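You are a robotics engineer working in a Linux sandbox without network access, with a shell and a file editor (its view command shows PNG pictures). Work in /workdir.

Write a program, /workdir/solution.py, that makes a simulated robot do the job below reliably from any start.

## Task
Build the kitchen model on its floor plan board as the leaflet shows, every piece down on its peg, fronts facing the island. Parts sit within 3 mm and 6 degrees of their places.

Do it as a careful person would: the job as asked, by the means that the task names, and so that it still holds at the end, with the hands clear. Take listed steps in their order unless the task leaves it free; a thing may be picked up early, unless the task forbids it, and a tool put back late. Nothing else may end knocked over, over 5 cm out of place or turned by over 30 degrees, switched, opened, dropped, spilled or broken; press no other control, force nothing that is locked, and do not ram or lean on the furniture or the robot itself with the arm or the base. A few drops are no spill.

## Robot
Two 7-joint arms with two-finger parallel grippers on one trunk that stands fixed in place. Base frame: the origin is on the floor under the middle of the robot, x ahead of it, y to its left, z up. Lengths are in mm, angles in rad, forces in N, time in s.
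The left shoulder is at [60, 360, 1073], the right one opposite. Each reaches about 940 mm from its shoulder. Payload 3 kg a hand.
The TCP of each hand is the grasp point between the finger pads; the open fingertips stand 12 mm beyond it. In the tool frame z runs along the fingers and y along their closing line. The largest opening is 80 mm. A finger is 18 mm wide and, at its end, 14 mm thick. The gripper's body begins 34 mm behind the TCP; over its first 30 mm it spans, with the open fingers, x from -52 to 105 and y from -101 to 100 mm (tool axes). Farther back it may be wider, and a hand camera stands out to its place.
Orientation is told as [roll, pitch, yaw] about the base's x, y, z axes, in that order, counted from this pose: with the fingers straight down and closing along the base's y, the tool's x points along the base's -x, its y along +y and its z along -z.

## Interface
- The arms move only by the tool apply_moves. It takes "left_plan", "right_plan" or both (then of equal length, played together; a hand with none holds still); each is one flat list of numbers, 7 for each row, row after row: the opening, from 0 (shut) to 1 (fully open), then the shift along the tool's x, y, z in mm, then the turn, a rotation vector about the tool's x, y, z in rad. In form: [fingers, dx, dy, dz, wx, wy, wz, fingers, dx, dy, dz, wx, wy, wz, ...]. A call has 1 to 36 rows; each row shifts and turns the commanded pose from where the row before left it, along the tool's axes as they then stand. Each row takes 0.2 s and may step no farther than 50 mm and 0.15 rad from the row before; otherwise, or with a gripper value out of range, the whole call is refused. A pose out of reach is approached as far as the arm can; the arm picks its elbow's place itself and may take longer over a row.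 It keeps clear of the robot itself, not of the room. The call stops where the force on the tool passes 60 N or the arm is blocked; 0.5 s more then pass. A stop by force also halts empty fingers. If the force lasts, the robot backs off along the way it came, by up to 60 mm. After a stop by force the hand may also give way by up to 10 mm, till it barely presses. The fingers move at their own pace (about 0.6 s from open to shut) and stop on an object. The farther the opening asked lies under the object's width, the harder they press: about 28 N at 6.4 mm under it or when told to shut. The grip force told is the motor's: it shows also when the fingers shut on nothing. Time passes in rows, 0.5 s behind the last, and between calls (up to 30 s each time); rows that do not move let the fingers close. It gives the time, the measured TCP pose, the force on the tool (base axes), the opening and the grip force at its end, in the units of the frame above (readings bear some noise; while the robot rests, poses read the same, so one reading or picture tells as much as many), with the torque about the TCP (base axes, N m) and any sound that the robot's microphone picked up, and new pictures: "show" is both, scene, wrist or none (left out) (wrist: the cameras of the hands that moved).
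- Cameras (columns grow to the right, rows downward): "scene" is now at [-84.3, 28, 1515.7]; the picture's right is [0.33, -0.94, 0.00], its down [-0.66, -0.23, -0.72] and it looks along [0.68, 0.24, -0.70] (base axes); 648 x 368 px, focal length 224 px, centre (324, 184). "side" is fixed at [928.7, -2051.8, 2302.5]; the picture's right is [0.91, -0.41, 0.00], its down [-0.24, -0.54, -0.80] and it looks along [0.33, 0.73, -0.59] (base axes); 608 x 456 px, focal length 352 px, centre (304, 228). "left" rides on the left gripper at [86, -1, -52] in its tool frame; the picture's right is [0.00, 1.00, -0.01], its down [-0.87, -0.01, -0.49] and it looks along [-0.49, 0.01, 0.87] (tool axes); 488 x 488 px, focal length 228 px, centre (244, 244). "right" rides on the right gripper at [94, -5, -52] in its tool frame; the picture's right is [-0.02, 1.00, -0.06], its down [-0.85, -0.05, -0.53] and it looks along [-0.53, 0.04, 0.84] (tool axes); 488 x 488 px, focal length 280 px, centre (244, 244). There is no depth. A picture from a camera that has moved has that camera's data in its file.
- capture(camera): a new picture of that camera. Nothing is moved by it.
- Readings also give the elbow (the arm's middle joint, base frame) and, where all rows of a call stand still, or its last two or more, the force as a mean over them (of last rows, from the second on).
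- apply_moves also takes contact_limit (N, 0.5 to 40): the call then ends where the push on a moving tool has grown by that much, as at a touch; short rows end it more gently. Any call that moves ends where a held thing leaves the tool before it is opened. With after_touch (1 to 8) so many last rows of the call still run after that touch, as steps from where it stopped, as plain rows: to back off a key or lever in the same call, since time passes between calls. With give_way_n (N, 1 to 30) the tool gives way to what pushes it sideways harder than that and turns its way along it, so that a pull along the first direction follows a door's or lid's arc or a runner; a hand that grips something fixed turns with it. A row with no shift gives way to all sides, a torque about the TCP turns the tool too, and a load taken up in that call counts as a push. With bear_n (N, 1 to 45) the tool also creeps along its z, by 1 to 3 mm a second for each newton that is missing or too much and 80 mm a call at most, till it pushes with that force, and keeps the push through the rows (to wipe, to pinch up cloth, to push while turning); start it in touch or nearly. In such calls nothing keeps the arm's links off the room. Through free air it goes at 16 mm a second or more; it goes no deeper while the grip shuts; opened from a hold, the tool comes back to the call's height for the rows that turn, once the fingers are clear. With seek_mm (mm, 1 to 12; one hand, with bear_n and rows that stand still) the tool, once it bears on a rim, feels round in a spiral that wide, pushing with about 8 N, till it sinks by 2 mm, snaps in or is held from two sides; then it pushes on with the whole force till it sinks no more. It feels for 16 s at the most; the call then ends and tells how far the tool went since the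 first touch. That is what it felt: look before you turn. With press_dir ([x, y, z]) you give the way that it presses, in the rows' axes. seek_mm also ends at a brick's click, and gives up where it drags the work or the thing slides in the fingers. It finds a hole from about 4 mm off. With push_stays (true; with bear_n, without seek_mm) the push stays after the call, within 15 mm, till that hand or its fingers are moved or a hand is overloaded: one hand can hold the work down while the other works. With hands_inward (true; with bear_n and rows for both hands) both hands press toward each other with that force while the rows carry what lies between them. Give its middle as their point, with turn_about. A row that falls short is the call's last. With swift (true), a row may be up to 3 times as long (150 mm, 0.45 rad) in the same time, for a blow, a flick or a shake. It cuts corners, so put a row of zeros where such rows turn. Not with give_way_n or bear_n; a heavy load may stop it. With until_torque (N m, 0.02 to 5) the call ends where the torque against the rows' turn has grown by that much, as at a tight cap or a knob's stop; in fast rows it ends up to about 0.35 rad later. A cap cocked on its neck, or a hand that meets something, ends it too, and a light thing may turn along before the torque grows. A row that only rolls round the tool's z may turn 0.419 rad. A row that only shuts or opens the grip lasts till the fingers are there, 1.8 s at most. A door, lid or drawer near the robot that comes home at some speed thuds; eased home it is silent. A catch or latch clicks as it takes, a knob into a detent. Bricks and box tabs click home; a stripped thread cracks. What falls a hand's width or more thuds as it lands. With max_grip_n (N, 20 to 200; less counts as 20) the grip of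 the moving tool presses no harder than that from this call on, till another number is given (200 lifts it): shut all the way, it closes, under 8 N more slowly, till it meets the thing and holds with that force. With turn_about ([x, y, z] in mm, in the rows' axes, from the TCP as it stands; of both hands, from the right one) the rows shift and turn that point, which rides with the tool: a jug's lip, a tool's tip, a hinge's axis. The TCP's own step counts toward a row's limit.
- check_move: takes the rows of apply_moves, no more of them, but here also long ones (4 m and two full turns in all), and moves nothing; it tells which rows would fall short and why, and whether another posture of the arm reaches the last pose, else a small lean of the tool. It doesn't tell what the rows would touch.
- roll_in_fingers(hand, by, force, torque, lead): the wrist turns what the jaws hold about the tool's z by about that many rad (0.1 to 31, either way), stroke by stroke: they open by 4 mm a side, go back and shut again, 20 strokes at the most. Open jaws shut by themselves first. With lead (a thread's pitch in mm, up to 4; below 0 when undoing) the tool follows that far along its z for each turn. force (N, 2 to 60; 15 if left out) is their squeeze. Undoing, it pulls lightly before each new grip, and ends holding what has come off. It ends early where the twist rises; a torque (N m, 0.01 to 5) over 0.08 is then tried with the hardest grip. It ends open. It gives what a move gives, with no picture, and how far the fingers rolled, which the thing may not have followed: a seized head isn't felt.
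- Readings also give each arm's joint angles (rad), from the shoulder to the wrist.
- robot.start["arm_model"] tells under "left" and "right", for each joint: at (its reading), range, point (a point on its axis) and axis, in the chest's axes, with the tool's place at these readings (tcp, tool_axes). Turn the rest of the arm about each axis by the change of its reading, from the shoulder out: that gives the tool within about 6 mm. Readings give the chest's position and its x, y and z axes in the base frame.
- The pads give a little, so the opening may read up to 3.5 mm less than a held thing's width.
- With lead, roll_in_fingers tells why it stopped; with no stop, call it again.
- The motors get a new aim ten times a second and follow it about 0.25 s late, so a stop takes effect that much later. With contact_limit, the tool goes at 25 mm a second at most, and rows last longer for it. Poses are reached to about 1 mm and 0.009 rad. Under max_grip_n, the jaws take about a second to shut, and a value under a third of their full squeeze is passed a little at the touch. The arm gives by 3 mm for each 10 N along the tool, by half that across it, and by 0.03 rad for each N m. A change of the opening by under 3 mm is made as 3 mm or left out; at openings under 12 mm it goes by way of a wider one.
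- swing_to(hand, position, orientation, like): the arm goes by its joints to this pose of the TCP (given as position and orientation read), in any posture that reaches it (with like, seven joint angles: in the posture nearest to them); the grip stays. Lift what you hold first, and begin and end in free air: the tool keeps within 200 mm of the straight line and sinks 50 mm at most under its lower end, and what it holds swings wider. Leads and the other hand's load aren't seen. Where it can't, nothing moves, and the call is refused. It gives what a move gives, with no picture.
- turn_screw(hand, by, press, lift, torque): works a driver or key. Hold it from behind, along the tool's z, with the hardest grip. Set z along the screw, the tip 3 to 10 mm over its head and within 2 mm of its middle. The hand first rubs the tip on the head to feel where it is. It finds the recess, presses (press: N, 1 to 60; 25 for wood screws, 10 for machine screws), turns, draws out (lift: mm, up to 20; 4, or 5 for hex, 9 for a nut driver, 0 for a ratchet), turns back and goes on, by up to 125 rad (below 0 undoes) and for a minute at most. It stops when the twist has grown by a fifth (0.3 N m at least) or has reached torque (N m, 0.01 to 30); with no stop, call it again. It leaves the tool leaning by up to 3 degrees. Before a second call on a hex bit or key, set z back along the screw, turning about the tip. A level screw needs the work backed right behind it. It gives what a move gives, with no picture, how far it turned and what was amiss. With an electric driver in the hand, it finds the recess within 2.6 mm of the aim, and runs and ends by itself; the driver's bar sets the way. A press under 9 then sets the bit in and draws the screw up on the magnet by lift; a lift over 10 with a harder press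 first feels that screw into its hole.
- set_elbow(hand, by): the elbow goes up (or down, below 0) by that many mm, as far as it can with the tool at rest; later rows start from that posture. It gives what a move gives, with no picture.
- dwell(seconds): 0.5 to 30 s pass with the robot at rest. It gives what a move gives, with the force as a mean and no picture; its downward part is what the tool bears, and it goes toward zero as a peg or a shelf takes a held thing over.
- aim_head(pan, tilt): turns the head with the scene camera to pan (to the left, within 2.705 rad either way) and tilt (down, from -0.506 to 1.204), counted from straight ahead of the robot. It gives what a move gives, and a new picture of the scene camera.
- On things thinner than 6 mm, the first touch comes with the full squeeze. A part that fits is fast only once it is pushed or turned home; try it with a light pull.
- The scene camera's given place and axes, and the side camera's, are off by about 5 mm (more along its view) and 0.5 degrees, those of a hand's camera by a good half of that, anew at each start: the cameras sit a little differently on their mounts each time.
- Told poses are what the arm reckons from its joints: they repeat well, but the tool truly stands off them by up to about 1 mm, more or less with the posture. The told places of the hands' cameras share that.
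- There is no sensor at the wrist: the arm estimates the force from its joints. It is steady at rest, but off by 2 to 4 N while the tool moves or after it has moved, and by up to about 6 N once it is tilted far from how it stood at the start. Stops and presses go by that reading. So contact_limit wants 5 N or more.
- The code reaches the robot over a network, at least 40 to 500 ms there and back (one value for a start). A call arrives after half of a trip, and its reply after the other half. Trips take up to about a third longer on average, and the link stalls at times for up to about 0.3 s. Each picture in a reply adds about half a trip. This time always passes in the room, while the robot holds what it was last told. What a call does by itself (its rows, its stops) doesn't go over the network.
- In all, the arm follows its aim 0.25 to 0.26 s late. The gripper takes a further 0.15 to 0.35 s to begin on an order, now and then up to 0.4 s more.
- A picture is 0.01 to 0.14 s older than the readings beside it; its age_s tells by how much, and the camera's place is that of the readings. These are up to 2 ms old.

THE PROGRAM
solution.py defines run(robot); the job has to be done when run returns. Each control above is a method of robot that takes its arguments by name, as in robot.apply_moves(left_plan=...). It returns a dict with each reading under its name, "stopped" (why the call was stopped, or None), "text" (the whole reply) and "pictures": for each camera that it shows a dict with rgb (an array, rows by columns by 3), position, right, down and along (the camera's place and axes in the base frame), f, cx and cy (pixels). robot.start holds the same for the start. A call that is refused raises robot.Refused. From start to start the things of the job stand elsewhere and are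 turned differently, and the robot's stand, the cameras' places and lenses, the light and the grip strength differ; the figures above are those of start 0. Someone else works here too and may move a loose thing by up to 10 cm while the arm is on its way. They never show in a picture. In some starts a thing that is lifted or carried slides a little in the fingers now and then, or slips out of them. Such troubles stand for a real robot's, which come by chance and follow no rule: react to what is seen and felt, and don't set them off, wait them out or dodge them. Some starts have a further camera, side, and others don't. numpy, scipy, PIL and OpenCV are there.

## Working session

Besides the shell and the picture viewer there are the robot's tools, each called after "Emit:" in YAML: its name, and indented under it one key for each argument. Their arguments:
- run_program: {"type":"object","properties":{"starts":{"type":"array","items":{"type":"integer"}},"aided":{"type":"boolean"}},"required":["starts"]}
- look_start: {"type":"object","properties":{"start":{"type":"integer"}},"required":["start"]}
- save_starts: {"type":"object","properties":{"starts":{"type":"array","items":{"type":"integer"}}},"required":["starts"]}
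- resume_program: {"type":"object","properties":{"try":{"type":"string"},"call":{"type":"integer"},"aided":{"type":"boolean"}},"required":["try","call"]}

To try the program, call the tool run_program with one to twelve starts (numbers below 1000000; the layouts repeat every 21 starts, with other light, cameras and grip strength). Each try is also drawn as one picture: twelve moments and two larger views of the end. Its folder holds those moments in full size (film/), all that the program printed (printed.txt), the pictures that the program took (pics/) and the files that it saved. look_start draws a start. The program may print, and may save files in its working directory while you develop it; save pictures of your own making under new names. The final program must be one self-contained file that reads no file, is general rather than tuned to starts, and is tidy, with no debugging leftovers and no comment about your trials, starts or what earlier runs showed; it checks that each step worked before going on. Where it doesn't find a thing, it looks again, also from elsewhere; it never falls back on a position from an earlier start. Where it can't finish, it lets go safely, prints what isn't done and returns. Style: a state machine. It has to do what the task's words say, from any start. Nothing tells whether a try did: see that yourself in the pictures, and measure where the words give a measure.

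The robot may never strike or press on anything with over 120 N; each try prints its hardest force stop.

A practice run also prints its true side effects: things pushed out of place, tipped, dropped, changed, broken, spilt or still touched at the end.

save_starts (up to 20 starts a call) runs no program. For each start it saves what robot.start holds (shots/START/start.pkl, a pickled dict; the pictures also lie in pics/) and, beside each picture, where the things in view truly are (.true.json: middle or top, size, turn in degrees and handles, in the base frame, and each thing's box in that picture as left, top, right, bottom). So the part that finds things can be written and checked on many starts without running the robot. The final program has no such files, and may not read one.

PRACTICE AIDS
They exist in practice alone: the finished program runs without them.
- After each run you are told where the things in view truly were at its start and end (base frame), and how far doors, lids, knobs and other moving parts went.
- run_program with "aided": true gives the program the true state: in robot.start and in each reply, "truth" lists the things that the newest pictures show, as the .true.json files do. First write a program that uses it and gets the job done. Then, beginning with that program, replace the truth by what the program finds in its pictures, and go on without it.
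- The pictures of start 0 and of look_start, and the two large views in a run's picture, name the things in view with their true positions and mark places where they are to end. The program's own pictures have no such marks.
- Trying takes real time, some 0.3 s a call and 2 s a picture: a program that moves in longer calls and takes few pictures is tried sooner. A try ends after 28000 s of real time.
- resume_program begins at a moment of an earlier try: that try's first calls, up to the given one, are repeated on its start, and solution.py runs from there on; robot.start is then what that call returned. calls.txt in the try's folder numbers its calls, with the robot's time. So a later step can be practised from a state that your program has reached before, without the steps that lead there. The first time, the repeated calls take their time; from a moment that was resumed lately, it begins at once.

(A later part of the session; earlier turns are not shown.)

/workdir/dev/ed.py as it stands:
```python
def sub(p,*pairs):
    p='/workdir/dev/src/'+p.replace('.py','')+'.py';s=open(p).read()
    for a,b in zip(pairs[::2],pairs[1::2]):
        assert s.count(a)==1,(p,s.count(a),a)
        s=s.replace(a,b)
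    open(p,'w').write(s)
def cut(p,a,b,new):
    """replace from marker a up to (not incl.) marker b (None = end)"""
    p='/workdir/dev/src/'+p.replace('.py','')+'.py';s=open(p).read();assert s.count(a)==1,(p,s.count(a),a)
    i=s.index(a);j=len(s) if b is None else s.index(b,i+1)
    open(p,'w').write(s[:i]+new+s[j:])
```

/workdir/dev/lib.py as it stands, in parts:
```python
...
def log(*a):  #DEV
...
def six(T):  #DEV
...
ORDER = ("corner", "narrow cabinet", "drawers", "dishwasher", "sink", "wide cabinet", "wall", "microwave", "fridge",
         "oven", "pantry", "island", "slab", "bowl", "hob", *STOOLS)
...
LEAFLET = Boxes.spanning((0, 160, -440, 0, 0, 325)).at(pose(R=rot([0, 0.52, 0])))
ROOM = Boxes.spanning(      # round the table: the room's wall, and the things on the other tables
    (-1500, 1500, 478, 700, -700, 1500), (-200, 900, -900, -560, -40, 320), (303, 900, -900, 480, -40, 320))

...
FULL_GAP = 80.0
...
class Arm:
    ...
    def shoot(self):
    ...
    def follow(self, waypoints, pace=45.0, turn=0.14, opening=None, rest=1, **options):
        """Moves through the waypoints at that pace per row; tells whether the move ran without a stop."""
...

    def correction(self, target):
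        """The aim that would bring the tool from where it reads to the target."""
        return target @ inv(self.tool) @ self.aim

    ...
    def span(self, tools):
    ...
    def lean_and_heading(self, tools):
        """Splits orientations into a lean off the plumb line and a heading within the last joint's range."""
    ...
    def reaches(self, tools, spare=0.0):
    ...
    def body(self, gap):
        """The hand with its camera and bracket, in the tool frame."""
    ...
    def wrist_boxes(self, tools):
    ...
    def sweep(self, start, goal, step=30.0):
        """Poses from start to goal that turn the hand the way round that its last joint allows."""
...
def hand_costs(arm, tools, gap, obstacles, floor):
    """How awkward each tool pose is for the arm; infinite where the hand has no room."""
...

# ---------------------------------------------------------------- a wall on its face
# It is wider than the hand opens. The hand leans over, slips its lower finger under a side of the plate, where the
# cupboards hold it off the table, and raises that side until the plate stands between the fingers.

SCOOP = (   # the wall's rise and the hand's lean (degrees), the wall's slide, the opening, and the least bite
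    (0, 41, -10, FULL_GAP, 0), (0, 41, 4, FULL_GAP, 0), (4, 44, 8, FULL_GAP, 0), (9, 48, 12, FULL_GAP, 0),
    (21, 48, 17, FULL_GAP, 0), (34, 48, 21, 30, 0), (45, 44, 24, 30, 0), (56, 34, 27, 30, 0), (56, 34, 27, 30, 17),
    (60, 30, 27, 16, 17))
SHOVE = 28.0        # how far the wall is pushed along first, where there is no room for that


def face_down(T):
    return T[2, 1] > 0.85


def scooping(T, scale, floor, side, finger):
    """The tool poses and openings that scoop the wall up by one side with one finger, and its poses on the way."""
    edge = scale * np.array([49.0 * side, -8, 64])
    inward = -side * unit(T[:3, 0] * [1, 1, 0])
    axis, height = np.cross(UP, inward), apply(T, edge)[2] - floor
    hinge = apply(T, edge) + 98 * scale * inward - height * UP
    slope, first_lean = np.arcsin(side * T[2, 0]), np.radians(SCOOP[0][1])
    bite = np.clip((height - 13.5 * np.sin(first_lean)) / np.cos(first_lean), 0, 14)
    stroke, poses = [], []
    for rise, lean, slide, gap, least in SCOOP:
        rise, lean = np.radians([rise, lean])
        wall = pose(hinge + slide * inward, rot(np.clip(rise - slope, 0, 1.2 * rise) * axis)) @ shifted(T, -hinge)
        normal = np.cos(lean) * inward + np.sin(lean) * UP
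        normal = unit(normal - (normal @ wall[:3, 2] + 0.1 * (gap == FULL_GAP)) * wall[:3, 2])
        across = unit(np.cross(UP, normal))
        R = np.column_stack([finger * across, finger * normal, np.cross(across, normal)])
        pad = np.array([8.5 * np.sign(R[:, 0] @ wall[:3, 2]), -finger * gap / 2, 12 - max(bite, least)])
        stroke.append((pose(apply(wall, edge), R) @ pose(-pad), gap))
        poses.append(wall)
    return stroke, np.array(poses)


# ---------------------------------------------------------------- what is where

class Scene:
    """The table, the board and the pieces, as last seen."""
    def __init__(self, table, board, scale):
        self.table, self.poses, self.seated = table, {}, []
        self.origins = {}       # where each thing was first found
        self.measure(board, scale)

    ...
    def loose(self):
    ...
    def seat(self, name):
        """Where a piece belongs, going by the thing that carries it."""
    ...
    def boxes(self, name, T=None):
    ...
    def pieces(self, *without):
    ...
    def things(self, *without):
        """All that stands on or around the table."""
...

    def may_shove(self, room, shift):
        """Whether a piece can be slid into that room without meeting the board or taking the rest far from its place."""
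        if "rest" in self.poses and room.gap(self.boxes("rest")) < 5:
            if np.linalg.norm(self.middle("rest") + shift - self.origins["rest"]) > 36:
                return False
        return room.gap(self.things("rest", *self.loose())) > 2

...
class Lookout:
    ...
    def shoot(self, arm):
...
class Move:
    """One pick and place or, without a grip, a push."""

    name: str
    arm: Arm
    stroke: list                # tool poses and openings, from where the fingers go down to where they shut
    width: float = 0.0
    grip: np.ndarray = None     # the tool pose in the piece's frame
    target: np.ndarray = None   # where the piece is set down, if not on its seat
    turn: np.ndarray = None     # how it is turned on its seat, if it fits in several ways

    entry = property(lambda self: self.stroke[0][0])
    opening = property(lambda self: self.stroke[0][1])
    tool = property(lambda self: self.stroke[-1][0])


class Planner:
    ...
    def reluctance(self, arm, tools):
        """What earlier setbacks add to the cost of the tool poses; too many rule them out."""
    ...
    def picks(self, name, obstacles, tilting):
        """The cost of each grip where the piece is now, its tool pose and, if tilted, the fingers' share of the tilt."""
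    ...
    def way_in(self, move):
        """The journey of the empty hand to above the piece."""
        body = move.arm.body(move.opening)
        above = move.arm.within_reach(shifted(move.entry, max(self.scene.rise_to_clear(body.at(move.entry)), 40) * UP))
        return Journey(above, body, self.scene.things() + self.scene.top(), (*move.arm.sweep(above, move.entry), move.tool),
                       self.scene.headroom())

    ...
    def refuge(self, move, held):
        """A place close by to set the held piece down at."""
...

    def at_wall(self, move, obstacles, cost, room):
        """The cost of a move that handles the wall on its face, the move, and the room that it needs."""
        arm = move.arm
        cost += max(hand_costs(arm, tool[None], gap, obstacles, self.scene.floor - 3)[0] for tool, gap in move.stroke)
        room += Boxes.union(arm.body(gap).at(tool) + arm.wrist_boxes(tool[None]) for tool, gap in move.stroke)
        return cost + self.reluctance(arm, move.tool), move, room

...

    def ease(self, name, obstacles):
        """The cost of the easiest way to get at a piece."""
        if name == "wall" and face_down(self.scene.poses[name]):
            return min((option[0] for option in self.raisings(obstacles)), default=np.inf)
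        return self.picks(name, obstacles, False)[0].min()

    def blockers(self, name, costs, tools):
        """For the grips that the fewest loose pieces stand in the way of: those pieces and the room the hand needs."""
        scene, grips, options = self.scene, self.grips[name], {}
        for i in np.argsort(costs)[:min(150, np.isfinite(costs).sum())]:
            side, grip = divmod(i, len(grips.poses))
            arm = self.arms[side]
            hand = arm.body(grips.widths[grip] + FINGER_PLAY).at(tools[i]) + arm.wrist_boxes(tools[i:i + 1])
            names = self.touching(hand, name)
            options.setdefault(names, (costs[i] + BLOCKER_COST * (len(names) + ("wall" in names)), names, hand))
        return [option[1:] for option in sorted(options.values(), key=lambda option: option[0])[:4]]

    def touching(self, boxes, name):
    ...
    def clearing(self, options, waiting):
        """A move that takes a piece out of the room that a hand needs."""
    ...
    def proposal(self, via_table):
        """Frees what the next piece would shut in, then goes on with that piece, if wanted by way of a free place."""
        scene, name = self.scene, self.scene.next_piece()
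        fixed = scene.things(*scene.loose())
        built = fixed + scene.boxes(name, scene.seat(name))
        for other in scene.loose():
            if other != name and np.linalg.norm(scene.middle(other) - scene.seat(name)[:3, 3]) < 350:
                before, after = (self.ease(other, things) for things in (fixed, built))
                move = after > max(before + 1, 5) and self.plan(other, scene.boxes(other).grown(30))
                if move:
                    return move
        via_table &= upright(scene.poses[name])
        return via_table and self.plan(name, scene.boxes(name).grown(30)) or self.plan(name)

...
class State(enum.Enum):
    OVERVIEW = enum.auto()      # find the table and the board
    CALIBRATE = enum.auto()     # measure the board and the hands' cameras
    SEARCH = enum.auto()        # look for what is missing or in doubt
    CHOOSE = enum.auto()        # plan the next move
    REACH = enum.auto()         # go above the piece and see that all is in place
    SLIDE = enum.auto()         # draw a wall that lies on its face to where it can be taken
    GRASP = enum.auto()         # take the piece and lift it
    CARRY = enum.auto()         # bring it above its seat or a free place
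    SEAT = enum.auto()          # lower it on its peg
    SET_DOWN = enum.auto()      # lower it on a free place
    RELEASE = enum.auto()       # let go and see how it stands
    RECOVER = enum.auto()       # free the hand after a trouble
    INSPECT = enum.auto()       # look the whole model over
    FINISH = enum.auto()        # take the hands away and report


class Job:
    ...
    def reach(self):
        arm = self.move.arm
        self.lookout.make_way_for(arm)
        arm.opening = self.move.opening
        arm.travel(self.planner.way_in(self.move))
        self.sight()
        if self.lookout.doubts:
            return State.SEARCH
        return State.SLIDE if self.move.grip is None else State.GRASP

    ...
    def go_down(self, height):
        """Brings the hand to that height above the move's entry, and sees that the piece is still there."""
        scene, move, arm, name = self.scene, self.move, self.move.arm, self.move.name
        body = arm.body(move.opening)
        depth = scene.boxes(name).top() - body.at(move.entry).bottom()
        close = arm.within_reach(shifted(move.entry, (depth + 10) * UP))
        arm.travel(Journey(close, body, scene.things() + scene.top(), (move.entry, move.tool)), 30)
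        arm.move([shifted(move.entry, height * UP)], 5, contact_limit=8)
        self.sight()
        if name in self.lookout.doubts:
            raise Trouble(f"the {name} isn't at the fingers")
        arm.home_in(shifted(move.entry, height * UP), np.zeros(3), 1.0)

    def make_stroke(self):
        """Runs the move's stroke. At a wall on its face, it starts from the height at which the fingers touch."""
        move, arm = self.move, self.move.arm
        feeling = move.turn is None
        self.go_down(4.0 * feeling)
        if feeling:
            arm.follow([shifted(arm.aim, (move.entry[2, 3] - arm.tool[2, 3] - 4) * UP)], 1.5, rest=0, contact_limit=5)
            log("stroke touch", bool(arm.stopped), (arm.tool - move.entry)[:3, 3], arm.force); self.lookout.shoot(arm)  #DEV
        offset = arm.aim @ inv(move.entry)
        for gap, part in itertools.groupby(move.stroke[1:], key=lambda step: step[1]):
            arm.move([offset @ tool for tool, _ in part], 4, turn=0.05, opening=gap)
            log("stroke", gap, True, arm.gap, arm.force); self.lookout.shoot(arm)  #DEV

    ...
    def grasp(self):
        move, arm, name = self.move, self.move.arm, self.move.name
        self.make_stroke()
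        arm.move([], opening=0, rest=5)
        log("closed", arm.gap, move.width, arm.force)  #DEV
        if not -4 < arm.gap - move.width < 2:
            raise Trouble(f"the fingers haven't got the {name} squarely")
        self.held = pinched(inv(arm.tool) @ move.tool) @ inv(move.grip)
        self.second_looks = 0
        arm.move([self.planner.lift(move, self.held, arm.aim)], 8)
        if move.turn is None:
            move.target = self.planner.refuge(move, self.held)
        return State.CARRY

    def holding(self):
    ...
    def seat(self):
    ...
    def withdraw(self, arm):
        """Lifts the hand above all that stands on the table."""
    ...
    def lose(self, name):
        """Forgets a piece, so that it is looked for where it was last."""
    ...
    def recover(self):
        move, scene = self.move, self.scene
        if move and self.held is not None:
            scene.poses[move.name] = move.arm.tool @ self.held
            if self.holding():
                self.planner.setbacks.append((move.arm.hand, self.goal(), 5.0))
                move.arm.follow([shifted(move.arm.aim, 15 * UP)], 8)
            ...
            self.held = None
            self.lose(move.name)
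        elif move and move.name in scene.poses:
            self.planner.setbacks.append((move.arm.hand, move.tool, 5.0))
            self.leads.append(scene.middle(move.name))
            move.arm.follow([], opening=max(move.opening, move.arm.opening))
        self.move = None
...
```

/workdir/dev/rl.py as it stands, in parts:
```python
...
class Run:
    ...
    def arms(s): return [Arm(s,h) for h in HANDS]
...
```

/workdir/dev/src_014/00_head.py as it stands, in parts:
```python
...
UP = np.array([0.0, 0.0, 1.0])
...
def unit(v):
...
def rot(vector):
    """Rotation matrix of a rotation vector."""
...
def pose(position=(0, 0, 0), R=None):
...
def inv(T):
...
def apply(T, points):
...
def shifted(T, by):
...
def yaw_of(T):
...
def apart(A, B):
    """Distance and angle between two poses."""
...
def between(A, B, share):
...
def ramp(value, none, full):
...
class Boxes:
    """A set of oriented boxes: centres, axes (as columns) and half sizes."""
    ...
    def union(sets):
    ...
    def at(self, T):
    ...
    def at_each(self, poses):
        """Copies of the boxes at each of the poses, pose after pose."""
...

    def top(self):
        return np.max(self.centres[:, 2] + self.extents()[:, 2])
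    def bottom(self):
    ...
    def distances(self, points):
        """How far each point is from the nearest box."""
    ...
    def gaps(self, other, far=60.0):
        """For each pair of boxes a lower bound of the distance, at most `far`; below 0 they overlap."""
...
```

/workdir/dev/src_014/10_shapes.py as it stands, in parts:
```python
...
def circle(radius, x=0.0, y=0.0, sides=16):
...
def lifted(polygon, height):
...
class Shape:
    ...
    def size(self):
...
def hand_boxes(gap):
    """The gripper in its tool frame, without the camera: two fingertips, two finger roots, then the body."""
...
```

```bash
cd /workdir/dev
python3 - <<'E'
from ed import *
cut('50_grips','# ---------------------------------------------------------------- a wall on its face',None,'''# ---------------------------------------------------------------- a wall on its face
# It is wider than the hand opens. Two fingertips on its back slide it round until one side faces the room's wall.
# Then the hand leans over, pushes it against that backstop, and wedges its lower finger under the other side,
# where the cupboards hold the plate off the table. That side rises until it stands between the fingers.

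SCOOP = (   # the wall's rise and the hand's lean (degrees), how far the finger reaches under it, and the opening
    (0, 39, 5, FULL_GAP), (4, 42, 8, FULL_GAP), (10, 46, 11, FULL_GAP), (17, 48, 14, FULL_GAP),
    (24, 48, 17, FULL_GAP), (42, 48, 19, 16))
SLIDE_GAP = 62.0


def face_down(T):
    return T[2, 1] > 0.85


def lying(point, ahead, slope=0.0):
    """The frame of a wall on its face whose head points that way."""
    along = np.cos(slope) * unit(ahead * [1, 1, 0]) + np.sin(slope) * UP
    across = unit(np.cross(UP, along))
    return pose(point, np.column_stack([across, np.cross(along, across), along]))


def sliding_holds(scale):
    """Tool poses, in the wall's frame, that have both fingertips on its back and one of them over the cupboards."""
    for heading, lean in itertools.product(np.radians(np.arange(0, 360, 30)), (0, -0.35, 0.35)):
        spot = (0, 8 * scale, min(108 * scale - 9 - 38 * abs(np.sin(heading)), 92 * scale))
        R = rot([0, heading, 0]) @ rot([np.pi / 2, 0, 0]) @ rot([0, lean, 0])
        yield pose(spot, R) @ pose((9 * np.sign(lean), 0, -12))


def scooping(T, scale, floor, side, finger):
    """The tool poses and openings that raise a side of the wall with one finger, and the wall's poses on the way."""
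    edge = scale * np.array([49.0 * side, -8, 64])
    inward = -side * unit(T[:3, 0] * [1, 1, 0])
    hinge = apply(T, edge) * [1, 1, 0] + 98 * scale * inward + floor * UP
    stroke, poses = [], []
    for rise, lean, bite, gap in SCOOP:
        rise, lean = np.radians([rise, lean])
        wall = pose(hinge - 30 * scale * np.sin(rise) * inward, rot(rise * np.cross(UP, inward))) @ shifted(T, -hinge)
        normal = np.cos(lean) * inward + np.sin(lean) * UP
        normal = unit(normal - (normal @ wall[:3, 2] + 0.08 * (rise < 0.2)) * wall[:3, 2])
        across = unit(np.cross(UP, normal))
        R = np.column_stack([finger * across, finger * normal, np.cross(across, normal)])
        tool = pose(apply(wall, edge), R) @ pose((-8.5 * np.sign(R[:, 0] @ wall[:3, 2]), finger * gap / 2, bite - 12))
        lack = floor - hand_boxes(gap)[:2].at(tool).bottom()
        stroke.append((shifted(tool, (max(lack, 0) if rise else lack) * UP), gap))
        poses.append(wall)
    return stroke, np.array(poses)
''')
cut('65_plan','    def at_wall(','    def ease(','''    def hand_room(self, arm, stroke):
        return Boxes.union(arm.body(gap).at(tool) + arm.wrist_boxes(tool[None]) for tool, gap in stroke)

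    def scoops(self, T, obstacles):
        """The moves that scoop the wall up from that pose, each with its cost and the room that it needs."""
        scene, shape, arm, options = self.scene, self.scene.kit["wall"], self.arms[0], []
        square = T[:3, 0] @ scene.table[:3, 1]
        way, distance = np.sign(square) * unit(T[:3, 0] * [1, 1, 0]), max(scene.to_backstop(shape.boxes.at(T)), 0)
        for finger in (-1, 1) if abs(square) > np.cos(0.16) and distance < 100 else ():
            stroke, poses = scooping(shifted(T, distance * way), scene.scale, scene.floor, -np.sign(square), finger)
            run_up = [(shifted(stroke[0][0], -back * way), FULL_GAP) for back in np.linspace(distance + 10, 0, 4)[:-1]]
            cost = max(hand_costs(arm, tool[None], gap, obstacles, scene.floor - 3)[0] for tool, gap in run_up + stroke)
            room = shape.boxes.at_each(np.array([T, *poses]))
            move = Move("wall", arm, run_up[:1] + stroke, 16 * scene.scale, inv(poses[-1]) @ stroke[-1][0])
            move.note = "scoop", finger, round(distance), round(arm.span(move.tool))  #DEV
            if room.gap(scene.pieces(*scene.loose()) + scene.boxes("board")) > 1:
                options.append((cost + distance / 60 + self.reluctance(arm, move.tool), move,
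                                room + self.hand_room(arm, run_up + stroke)))
        return [option for option in options if np.isfinite(option[0])]

    def berths(self, obstacles):
        """Level poses of the wall from which it can be scooped up, with the cost and the room of that."""
        scene, shape = self.scene, self.scene.kit["wall"]
        for x, distance, head in itertools.product(range(-210, 241, 30), (20, 50, 80), (-1, 1)):
            point = apply(scene.table, (x, BACKSTOP - distance - shape.size[0] / 2, 0))
            level, resting = (shape.resting(lying(point, head * scene.table[:3, 0], slope)[:3, :3], point) for slope in (0, 0.2))
            for cost, _, room in sorted(self.scoops(resting, obstacles), key=lambda option: option[0])[:1]:
                yield level, cost, room

    def slide_ways(self, start, goal):
        """The best ways for the wall from start to goal, which get off its rest soon, and the cost of each."""
        scene, shape = self.scene, self.scene.kit["wall"]
        ways, middle = [], pose(shape.middle)
        for aside in lifted(np.vstack([(0, 0), circle(50, sides=12), circle(100, sides=12)]), 0):
            corners = np.array([start, shifted(start, aside), goal]) @ middle
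            ways.append([between(a, b, share) for a, b, count in zip(corners, corners[1:], (4, 9))
                         for share in np.linspace(0, 1, count)])
        steps = np.linalg.norm(np.gradient(np.array(ways)[..., :3, 3], axis=1), axis=2)
        ways = np.array(ways) @ inv(middle)
        swept = shape.boxes.at_each(ways.reshape(-1, 4, 4))
        rest, others = (swept.gaps(boxes, 8).min(1, initial=8).reshape(*steps.shape, -1) for boxes in (
            scene.pieces(*ORDER), scene.things("rest", *scene.loose())))
        costs = np.sum(steps * (1 + np.sum(8 - rest, 2) / 2), 1) / 200
        costs[others.min((1, 2)) < min(others[0, 0].min() - 1, 4)] = np.inf
        return [(ways[i], costs[i]) for i in np.argsort(costs)[:3] if np.isfinite(costs[i])]

    def slides(self, T, obstacles):
        """The moves that slide the wall to where it can be scooped up, each with its cost and the room that it needs."""
        scene, shape, arm, options = self.scene, self.scene.kit["wall"], self.arms[0], []
        under = scene.middle("wall") * [1, 1, 0] + scene.floor * UP
        start, holds = shape.resting(lying(under, T[:3, 2])[:3, :3], under), np.array(list(sliding_holds(scene.scale)))
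        tips = np.array([apply(start @ hold, [(0, y, 12) for y in (-38, 38)]) for hold in holds])
        on_rest = ramp(scene.pieces(*ORDER).distances(tips.reshape(-1, 3)), 60, 15).reshape(-1, 2).max(1)
        for goal, later, room in self.berths(obstacles):
            for way, cost in self.slide_ways(start, goal):
                tools = way @ holds[:, None]
                usable = arm.reaches(tools).all(1) & (np.abs(np.diff(arm.lean_and_heading(tools)[1])).max(1) < 1)
                if usable.any():
                    tools = tools[usable]
                    costs = hand_costs(arm, tools.reshape(-1, 4, 4), SLIDE_GAP, obstacles, scene.floor).reshape(len(tools), -1)
                    costs = costs.max(1) + 3 * on_rest[usable] + self.reluctance(arm, tools[:, -1])
                    move = Move("wall", arm, [(tool, SLIDE_GAP) for tool in tools[costs.argmin()]])
                    move.note = "slide", round(later, 1), round(cost, 1), costs.min().round(1); move.way = way  #DEV
                    options.append((later + cost + costs.min(), move,
                                    room + shape.boxes.at_each(way) + self.hand_room(arm, move.stroke)))
        return [option for option in options if np.isfinite(option[0])]

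    def raise_wall(self, waiting):
        """The next move towards getting the wall off its face."""
        T, fixed = self.scene.poses["wall"], self.scene.things(*self.scene.loose())
        options = [(cost, move, self.touching(room, "wall"), room)
                   for cost, move, room in self.scoops(T, fixed) or self.slides(T, fixed)]
        for _, move, names, room in sorted(options, key=lambda option: option[0] + len(option[2]))[:6]:
            log("tipping", _, move.note, names)  #DEV
            move = self.clearing([(names, room)], waiting) if names else move
            if move:
                return move
        return None

''')
cut('65_plan','    def ease(','    def blockers(','')
sub('65_plan','''            if other != name and np.linalg.norm(scene.middle(other) - scene.seat(name)[:3, 3]) < 350:
                before, after = (self.ease(other, things) for things in (fixed, built))''','''            if other != name and np.linalg.norm(scene.middle(other) - scene.seat(name)[:3, 3]) < 350:
                before, after = (self.picks(other, things, False)[0].min() for things in (fixed, built))''',
'(*move.arm.sweep(above, move.entry), move.tool)','(*move.arm.sweep(above, move.entry), *move.tools)',
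'''    tool = property(''','''    tools = property(lambda self: [tool for tool, _ in self.stroke])
    tool = property(''')
cut('60_scene','    def may_shove(','    def top(','''    def to_backstop(self, boxes):
        """How far the boxes are from the room's wall."""
        return BACKSTOP - boxes.at(inv(self.table)).corners()[..., 1].max()

''')
sub('60_scene','''        self.origins = {}       # where each thing was first found
''','')
sub('15_model','ROOM = Boxes','''BACKSTOP = 478.0            # the room's wall runs along the table's left edge
ROOM = Boxes''','1500, 478, 700','1500, BACKSTOP, 700')
sub('40_arm','''    def correction(self''','''    def wipe(self, waypoints, force):
        """Moves through the waypoints in one call, pressing down all the way."""
        length = sum(apart(a, b)[0] for a, b in zip(waypoints, waypoints[1:]))
        self.move(waypoints, max(length / (33 - len(waypoints)), 4), bear_n=force, press_dir=(-self.aim[2, :3]).tolist())
        self.aim = shifted(self.aim, (self.tool - self.aim)[2, 3] * UP)

    def correction(self''')
cut('70_job','    def make_stroke(','        log("closed"','''    def touch_down(self, height):
        """Lowers the fingers from that height till they bear."""
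        move, arm = self.move, self.move.arm
        self.go_down(height)
        arm.follow([shifted(arm.aim, (move.entry[2, 3] - arm.tool[2, 3] - 5) * UP)], 2, rest=0, contact_limit=5)
        log("stroke touch", bool(arm.stopped), (arm.tool - move.entry)[:3, 3], arm.force); self.lookout.shoot(arm)  #DEV

    def slide(self):
        move, arm = self.move, self.move.arm
        self.touch_down(self.scene.boxes("wall").top() + 4 - arm.body(move.opening).at(move.entry).bottom())
        self.planner.setbacks.append((arm.hand, move.tool, 1.5))
        arm.wipe(shifted(arm.aim, -1.5 * UP) @ inv(move.entry) @ move.tools, 7)
        log("stroke wiped", six(inv(move.tool) @ arm.tool), arm.force, "want", apply(move.way[-1], self.scene.kit["wall"].middle), np.degrees(yaw_of(move.way[-1]))); self.lookout.shoot(arm)  #DEV
        arm.move([shifted(arm.aim, 12 * UP)], 3)
        self.withdraw(arm)
        self.leads.append(move.tool[:3, 3])
        self.lose("wall")
        return State.SEARCH

    def scoop(self):
        move, arm = self.move, self.move.arm
        self.touch_down(4)
        way = (move.tools[1] - move.entry)[:3, 3]
        start = shifted(arm.aim, 0.4 * UP)
        arm.follow([start, shifted(start, way + 7 * unit(way))], 3, rest=0, contact_limit=7)
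        log("stroke push", bool(arm.stopped), (arm.tool - move.tools[1])[:3, 3], arm.force); self.lookout.shoot(arm)  #DEV
        move.stroke = [(arm.tool @ inv(move.tools[1]) @ tool, gap) for tool, gap in move.stroke[1:]]
        self.take()
        move.target = self.planner.refuge(move, self.held)
        return State.CARRY

    def grasp(self):
        self.go_down(0)
        self.take()
        return State.CARRY

    def take(self):
        """Runs the move's stroke, shuts the fingers and lifts the piece."""
        move, arm, name = self.move, self.move.arm, self.move.name
        offset = arm.aim @ inv(move.entry)
        for gap, part in itertools.groupby(move.stroke[1:], key=lambda step: step[1]):
            arm.move([offset @ tool for tool, _ in part], 4, turn=0.05, opening=gap)
            log("stroke", gap, True, arm.gap, arm.force); self.lookout.shoot(arm)  #DEV
        arm.move([], opening=0, rest=5)
''')
sub('70_job','''        if move.turn is None:
            move.target = self.planner.refuge(move, self.held)
        return State.CARRY
''','','return State.SLIDE if self.move.grip is None else State.GRASP','return State.SLIDE if self.move.grip is None else State.SCOOP if self.move.turn is None else State.GRASP',
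'''    GRASP = enum''','''    SCOOP = enum.auto()         # take that wall up by one side
    GRASP = enum''','(move.entry, move.tool)), 30)','move.tools), 30)',
'''            self.leads.append(scene.middle(move.name))
            move.arm.follow(''','''            self.lose(move.name)
            move.arm.follow(''')
E
grep -n origins src/*.py; sed -n '/def resting/,/^$/p' src/10_shapes.py; sed -n '/def distances/,/^$/p' src/00_head.py
```

```text
src/62_lookout.py:198:            scene.origins.setdefault(name, scene.middle(name))
    def resting(self, R, position):
        """The pose with that orientation whose lowest point is at the position's height, its middle above it."""
        offset = R @ self.middle
        offset[2] = (self.hull @ R[2]).min()
        return pose(position - offset, R)

    def distances(self, points):
        """How far each point is from the nearest box."""
        local = np.einsum("pbi,bij->pbj", points[:, None] - self.centres, self.axes)
        return np.linalg.norm(np.maximum(np.abs(local) - self.halves, 0), axis=2).min(1, initial=1e3)
```

```bash
cd /workdir; wc -l dev/src/*.py; ls dev runs | head -150
```

```text
   195 dev/src/00_head.py
    37 dev/src/01_dev.py
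   167 dev/src/10_shapes.py
   130 dev/src/15_model.py
   297 dev/src/20_edges.py
   127 dev/src/30_find.py
   189 dev/src/35_hunt.py
   367 dev/src/40_arm.py
   211 dev/src/50_grips.py
    96 dev/src/60_scene.py
   210 dev/src/62_lookout.py
   384 dev/src/65_plan.py
   424 dev/src/70_job.py
  2834 total
dev:
a.py
base.py
build.sh
collect.py
crops.py
ds.py
dv.py
ed.py
exp1.py
exp2.py
exp3.py
expbase.py
faces.py
final.py
fitboard.py
hv.py
ik1.py
lay.py
ld.py
leaf.py
lib.py
mos.py
old_hunt.py
ortho0.py
p2.sh
par.sh
pf.py
rf.sh
rl.py
seg.sh
sm.py
src
src_014
sv.py
t1.py
t10.py
t10b.py
t11.py
t12.py
t13.py
t14.py
t15.py
t16.py
t17.py
t18.py
t19.py
t2.py
t20.py
t21.py
t22.py
t23.py
t24.py
t3.py
t4.py
t5.py
t6.py
t7.py
t8.py
t9.py
tp.py
tq.py
tr.py
viz.py

runs:
003_start12
004_start12
005_start1
005_start13
005_start14
006_start12
007_start14
008_start0
008_start1
008_start10
008_start2
008_start3
008_start4
008_start5
008_start6
008_start7
008_start8
008_start9
009_start11
009_start12
009_start13
009_start15
009_start16
009_start17
009_start18
009_start19
009_start20
009_start21
010_start10
010_start17
011_start17
012_start16
012_start17
012_start6
013_start0
013_start10
013_start17
013_start18
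013_start19
013_start2
013_start4
013_start6
013_start7
014_start1
014_start13
014_start14
014_start18
014_start20
014_start21
014_start5
014_start8
015_start13
015_start14
015_start20
015_start22
015_start5
015_start8
016_start14
016_start18
016_start26
016_start35
016_start5
```

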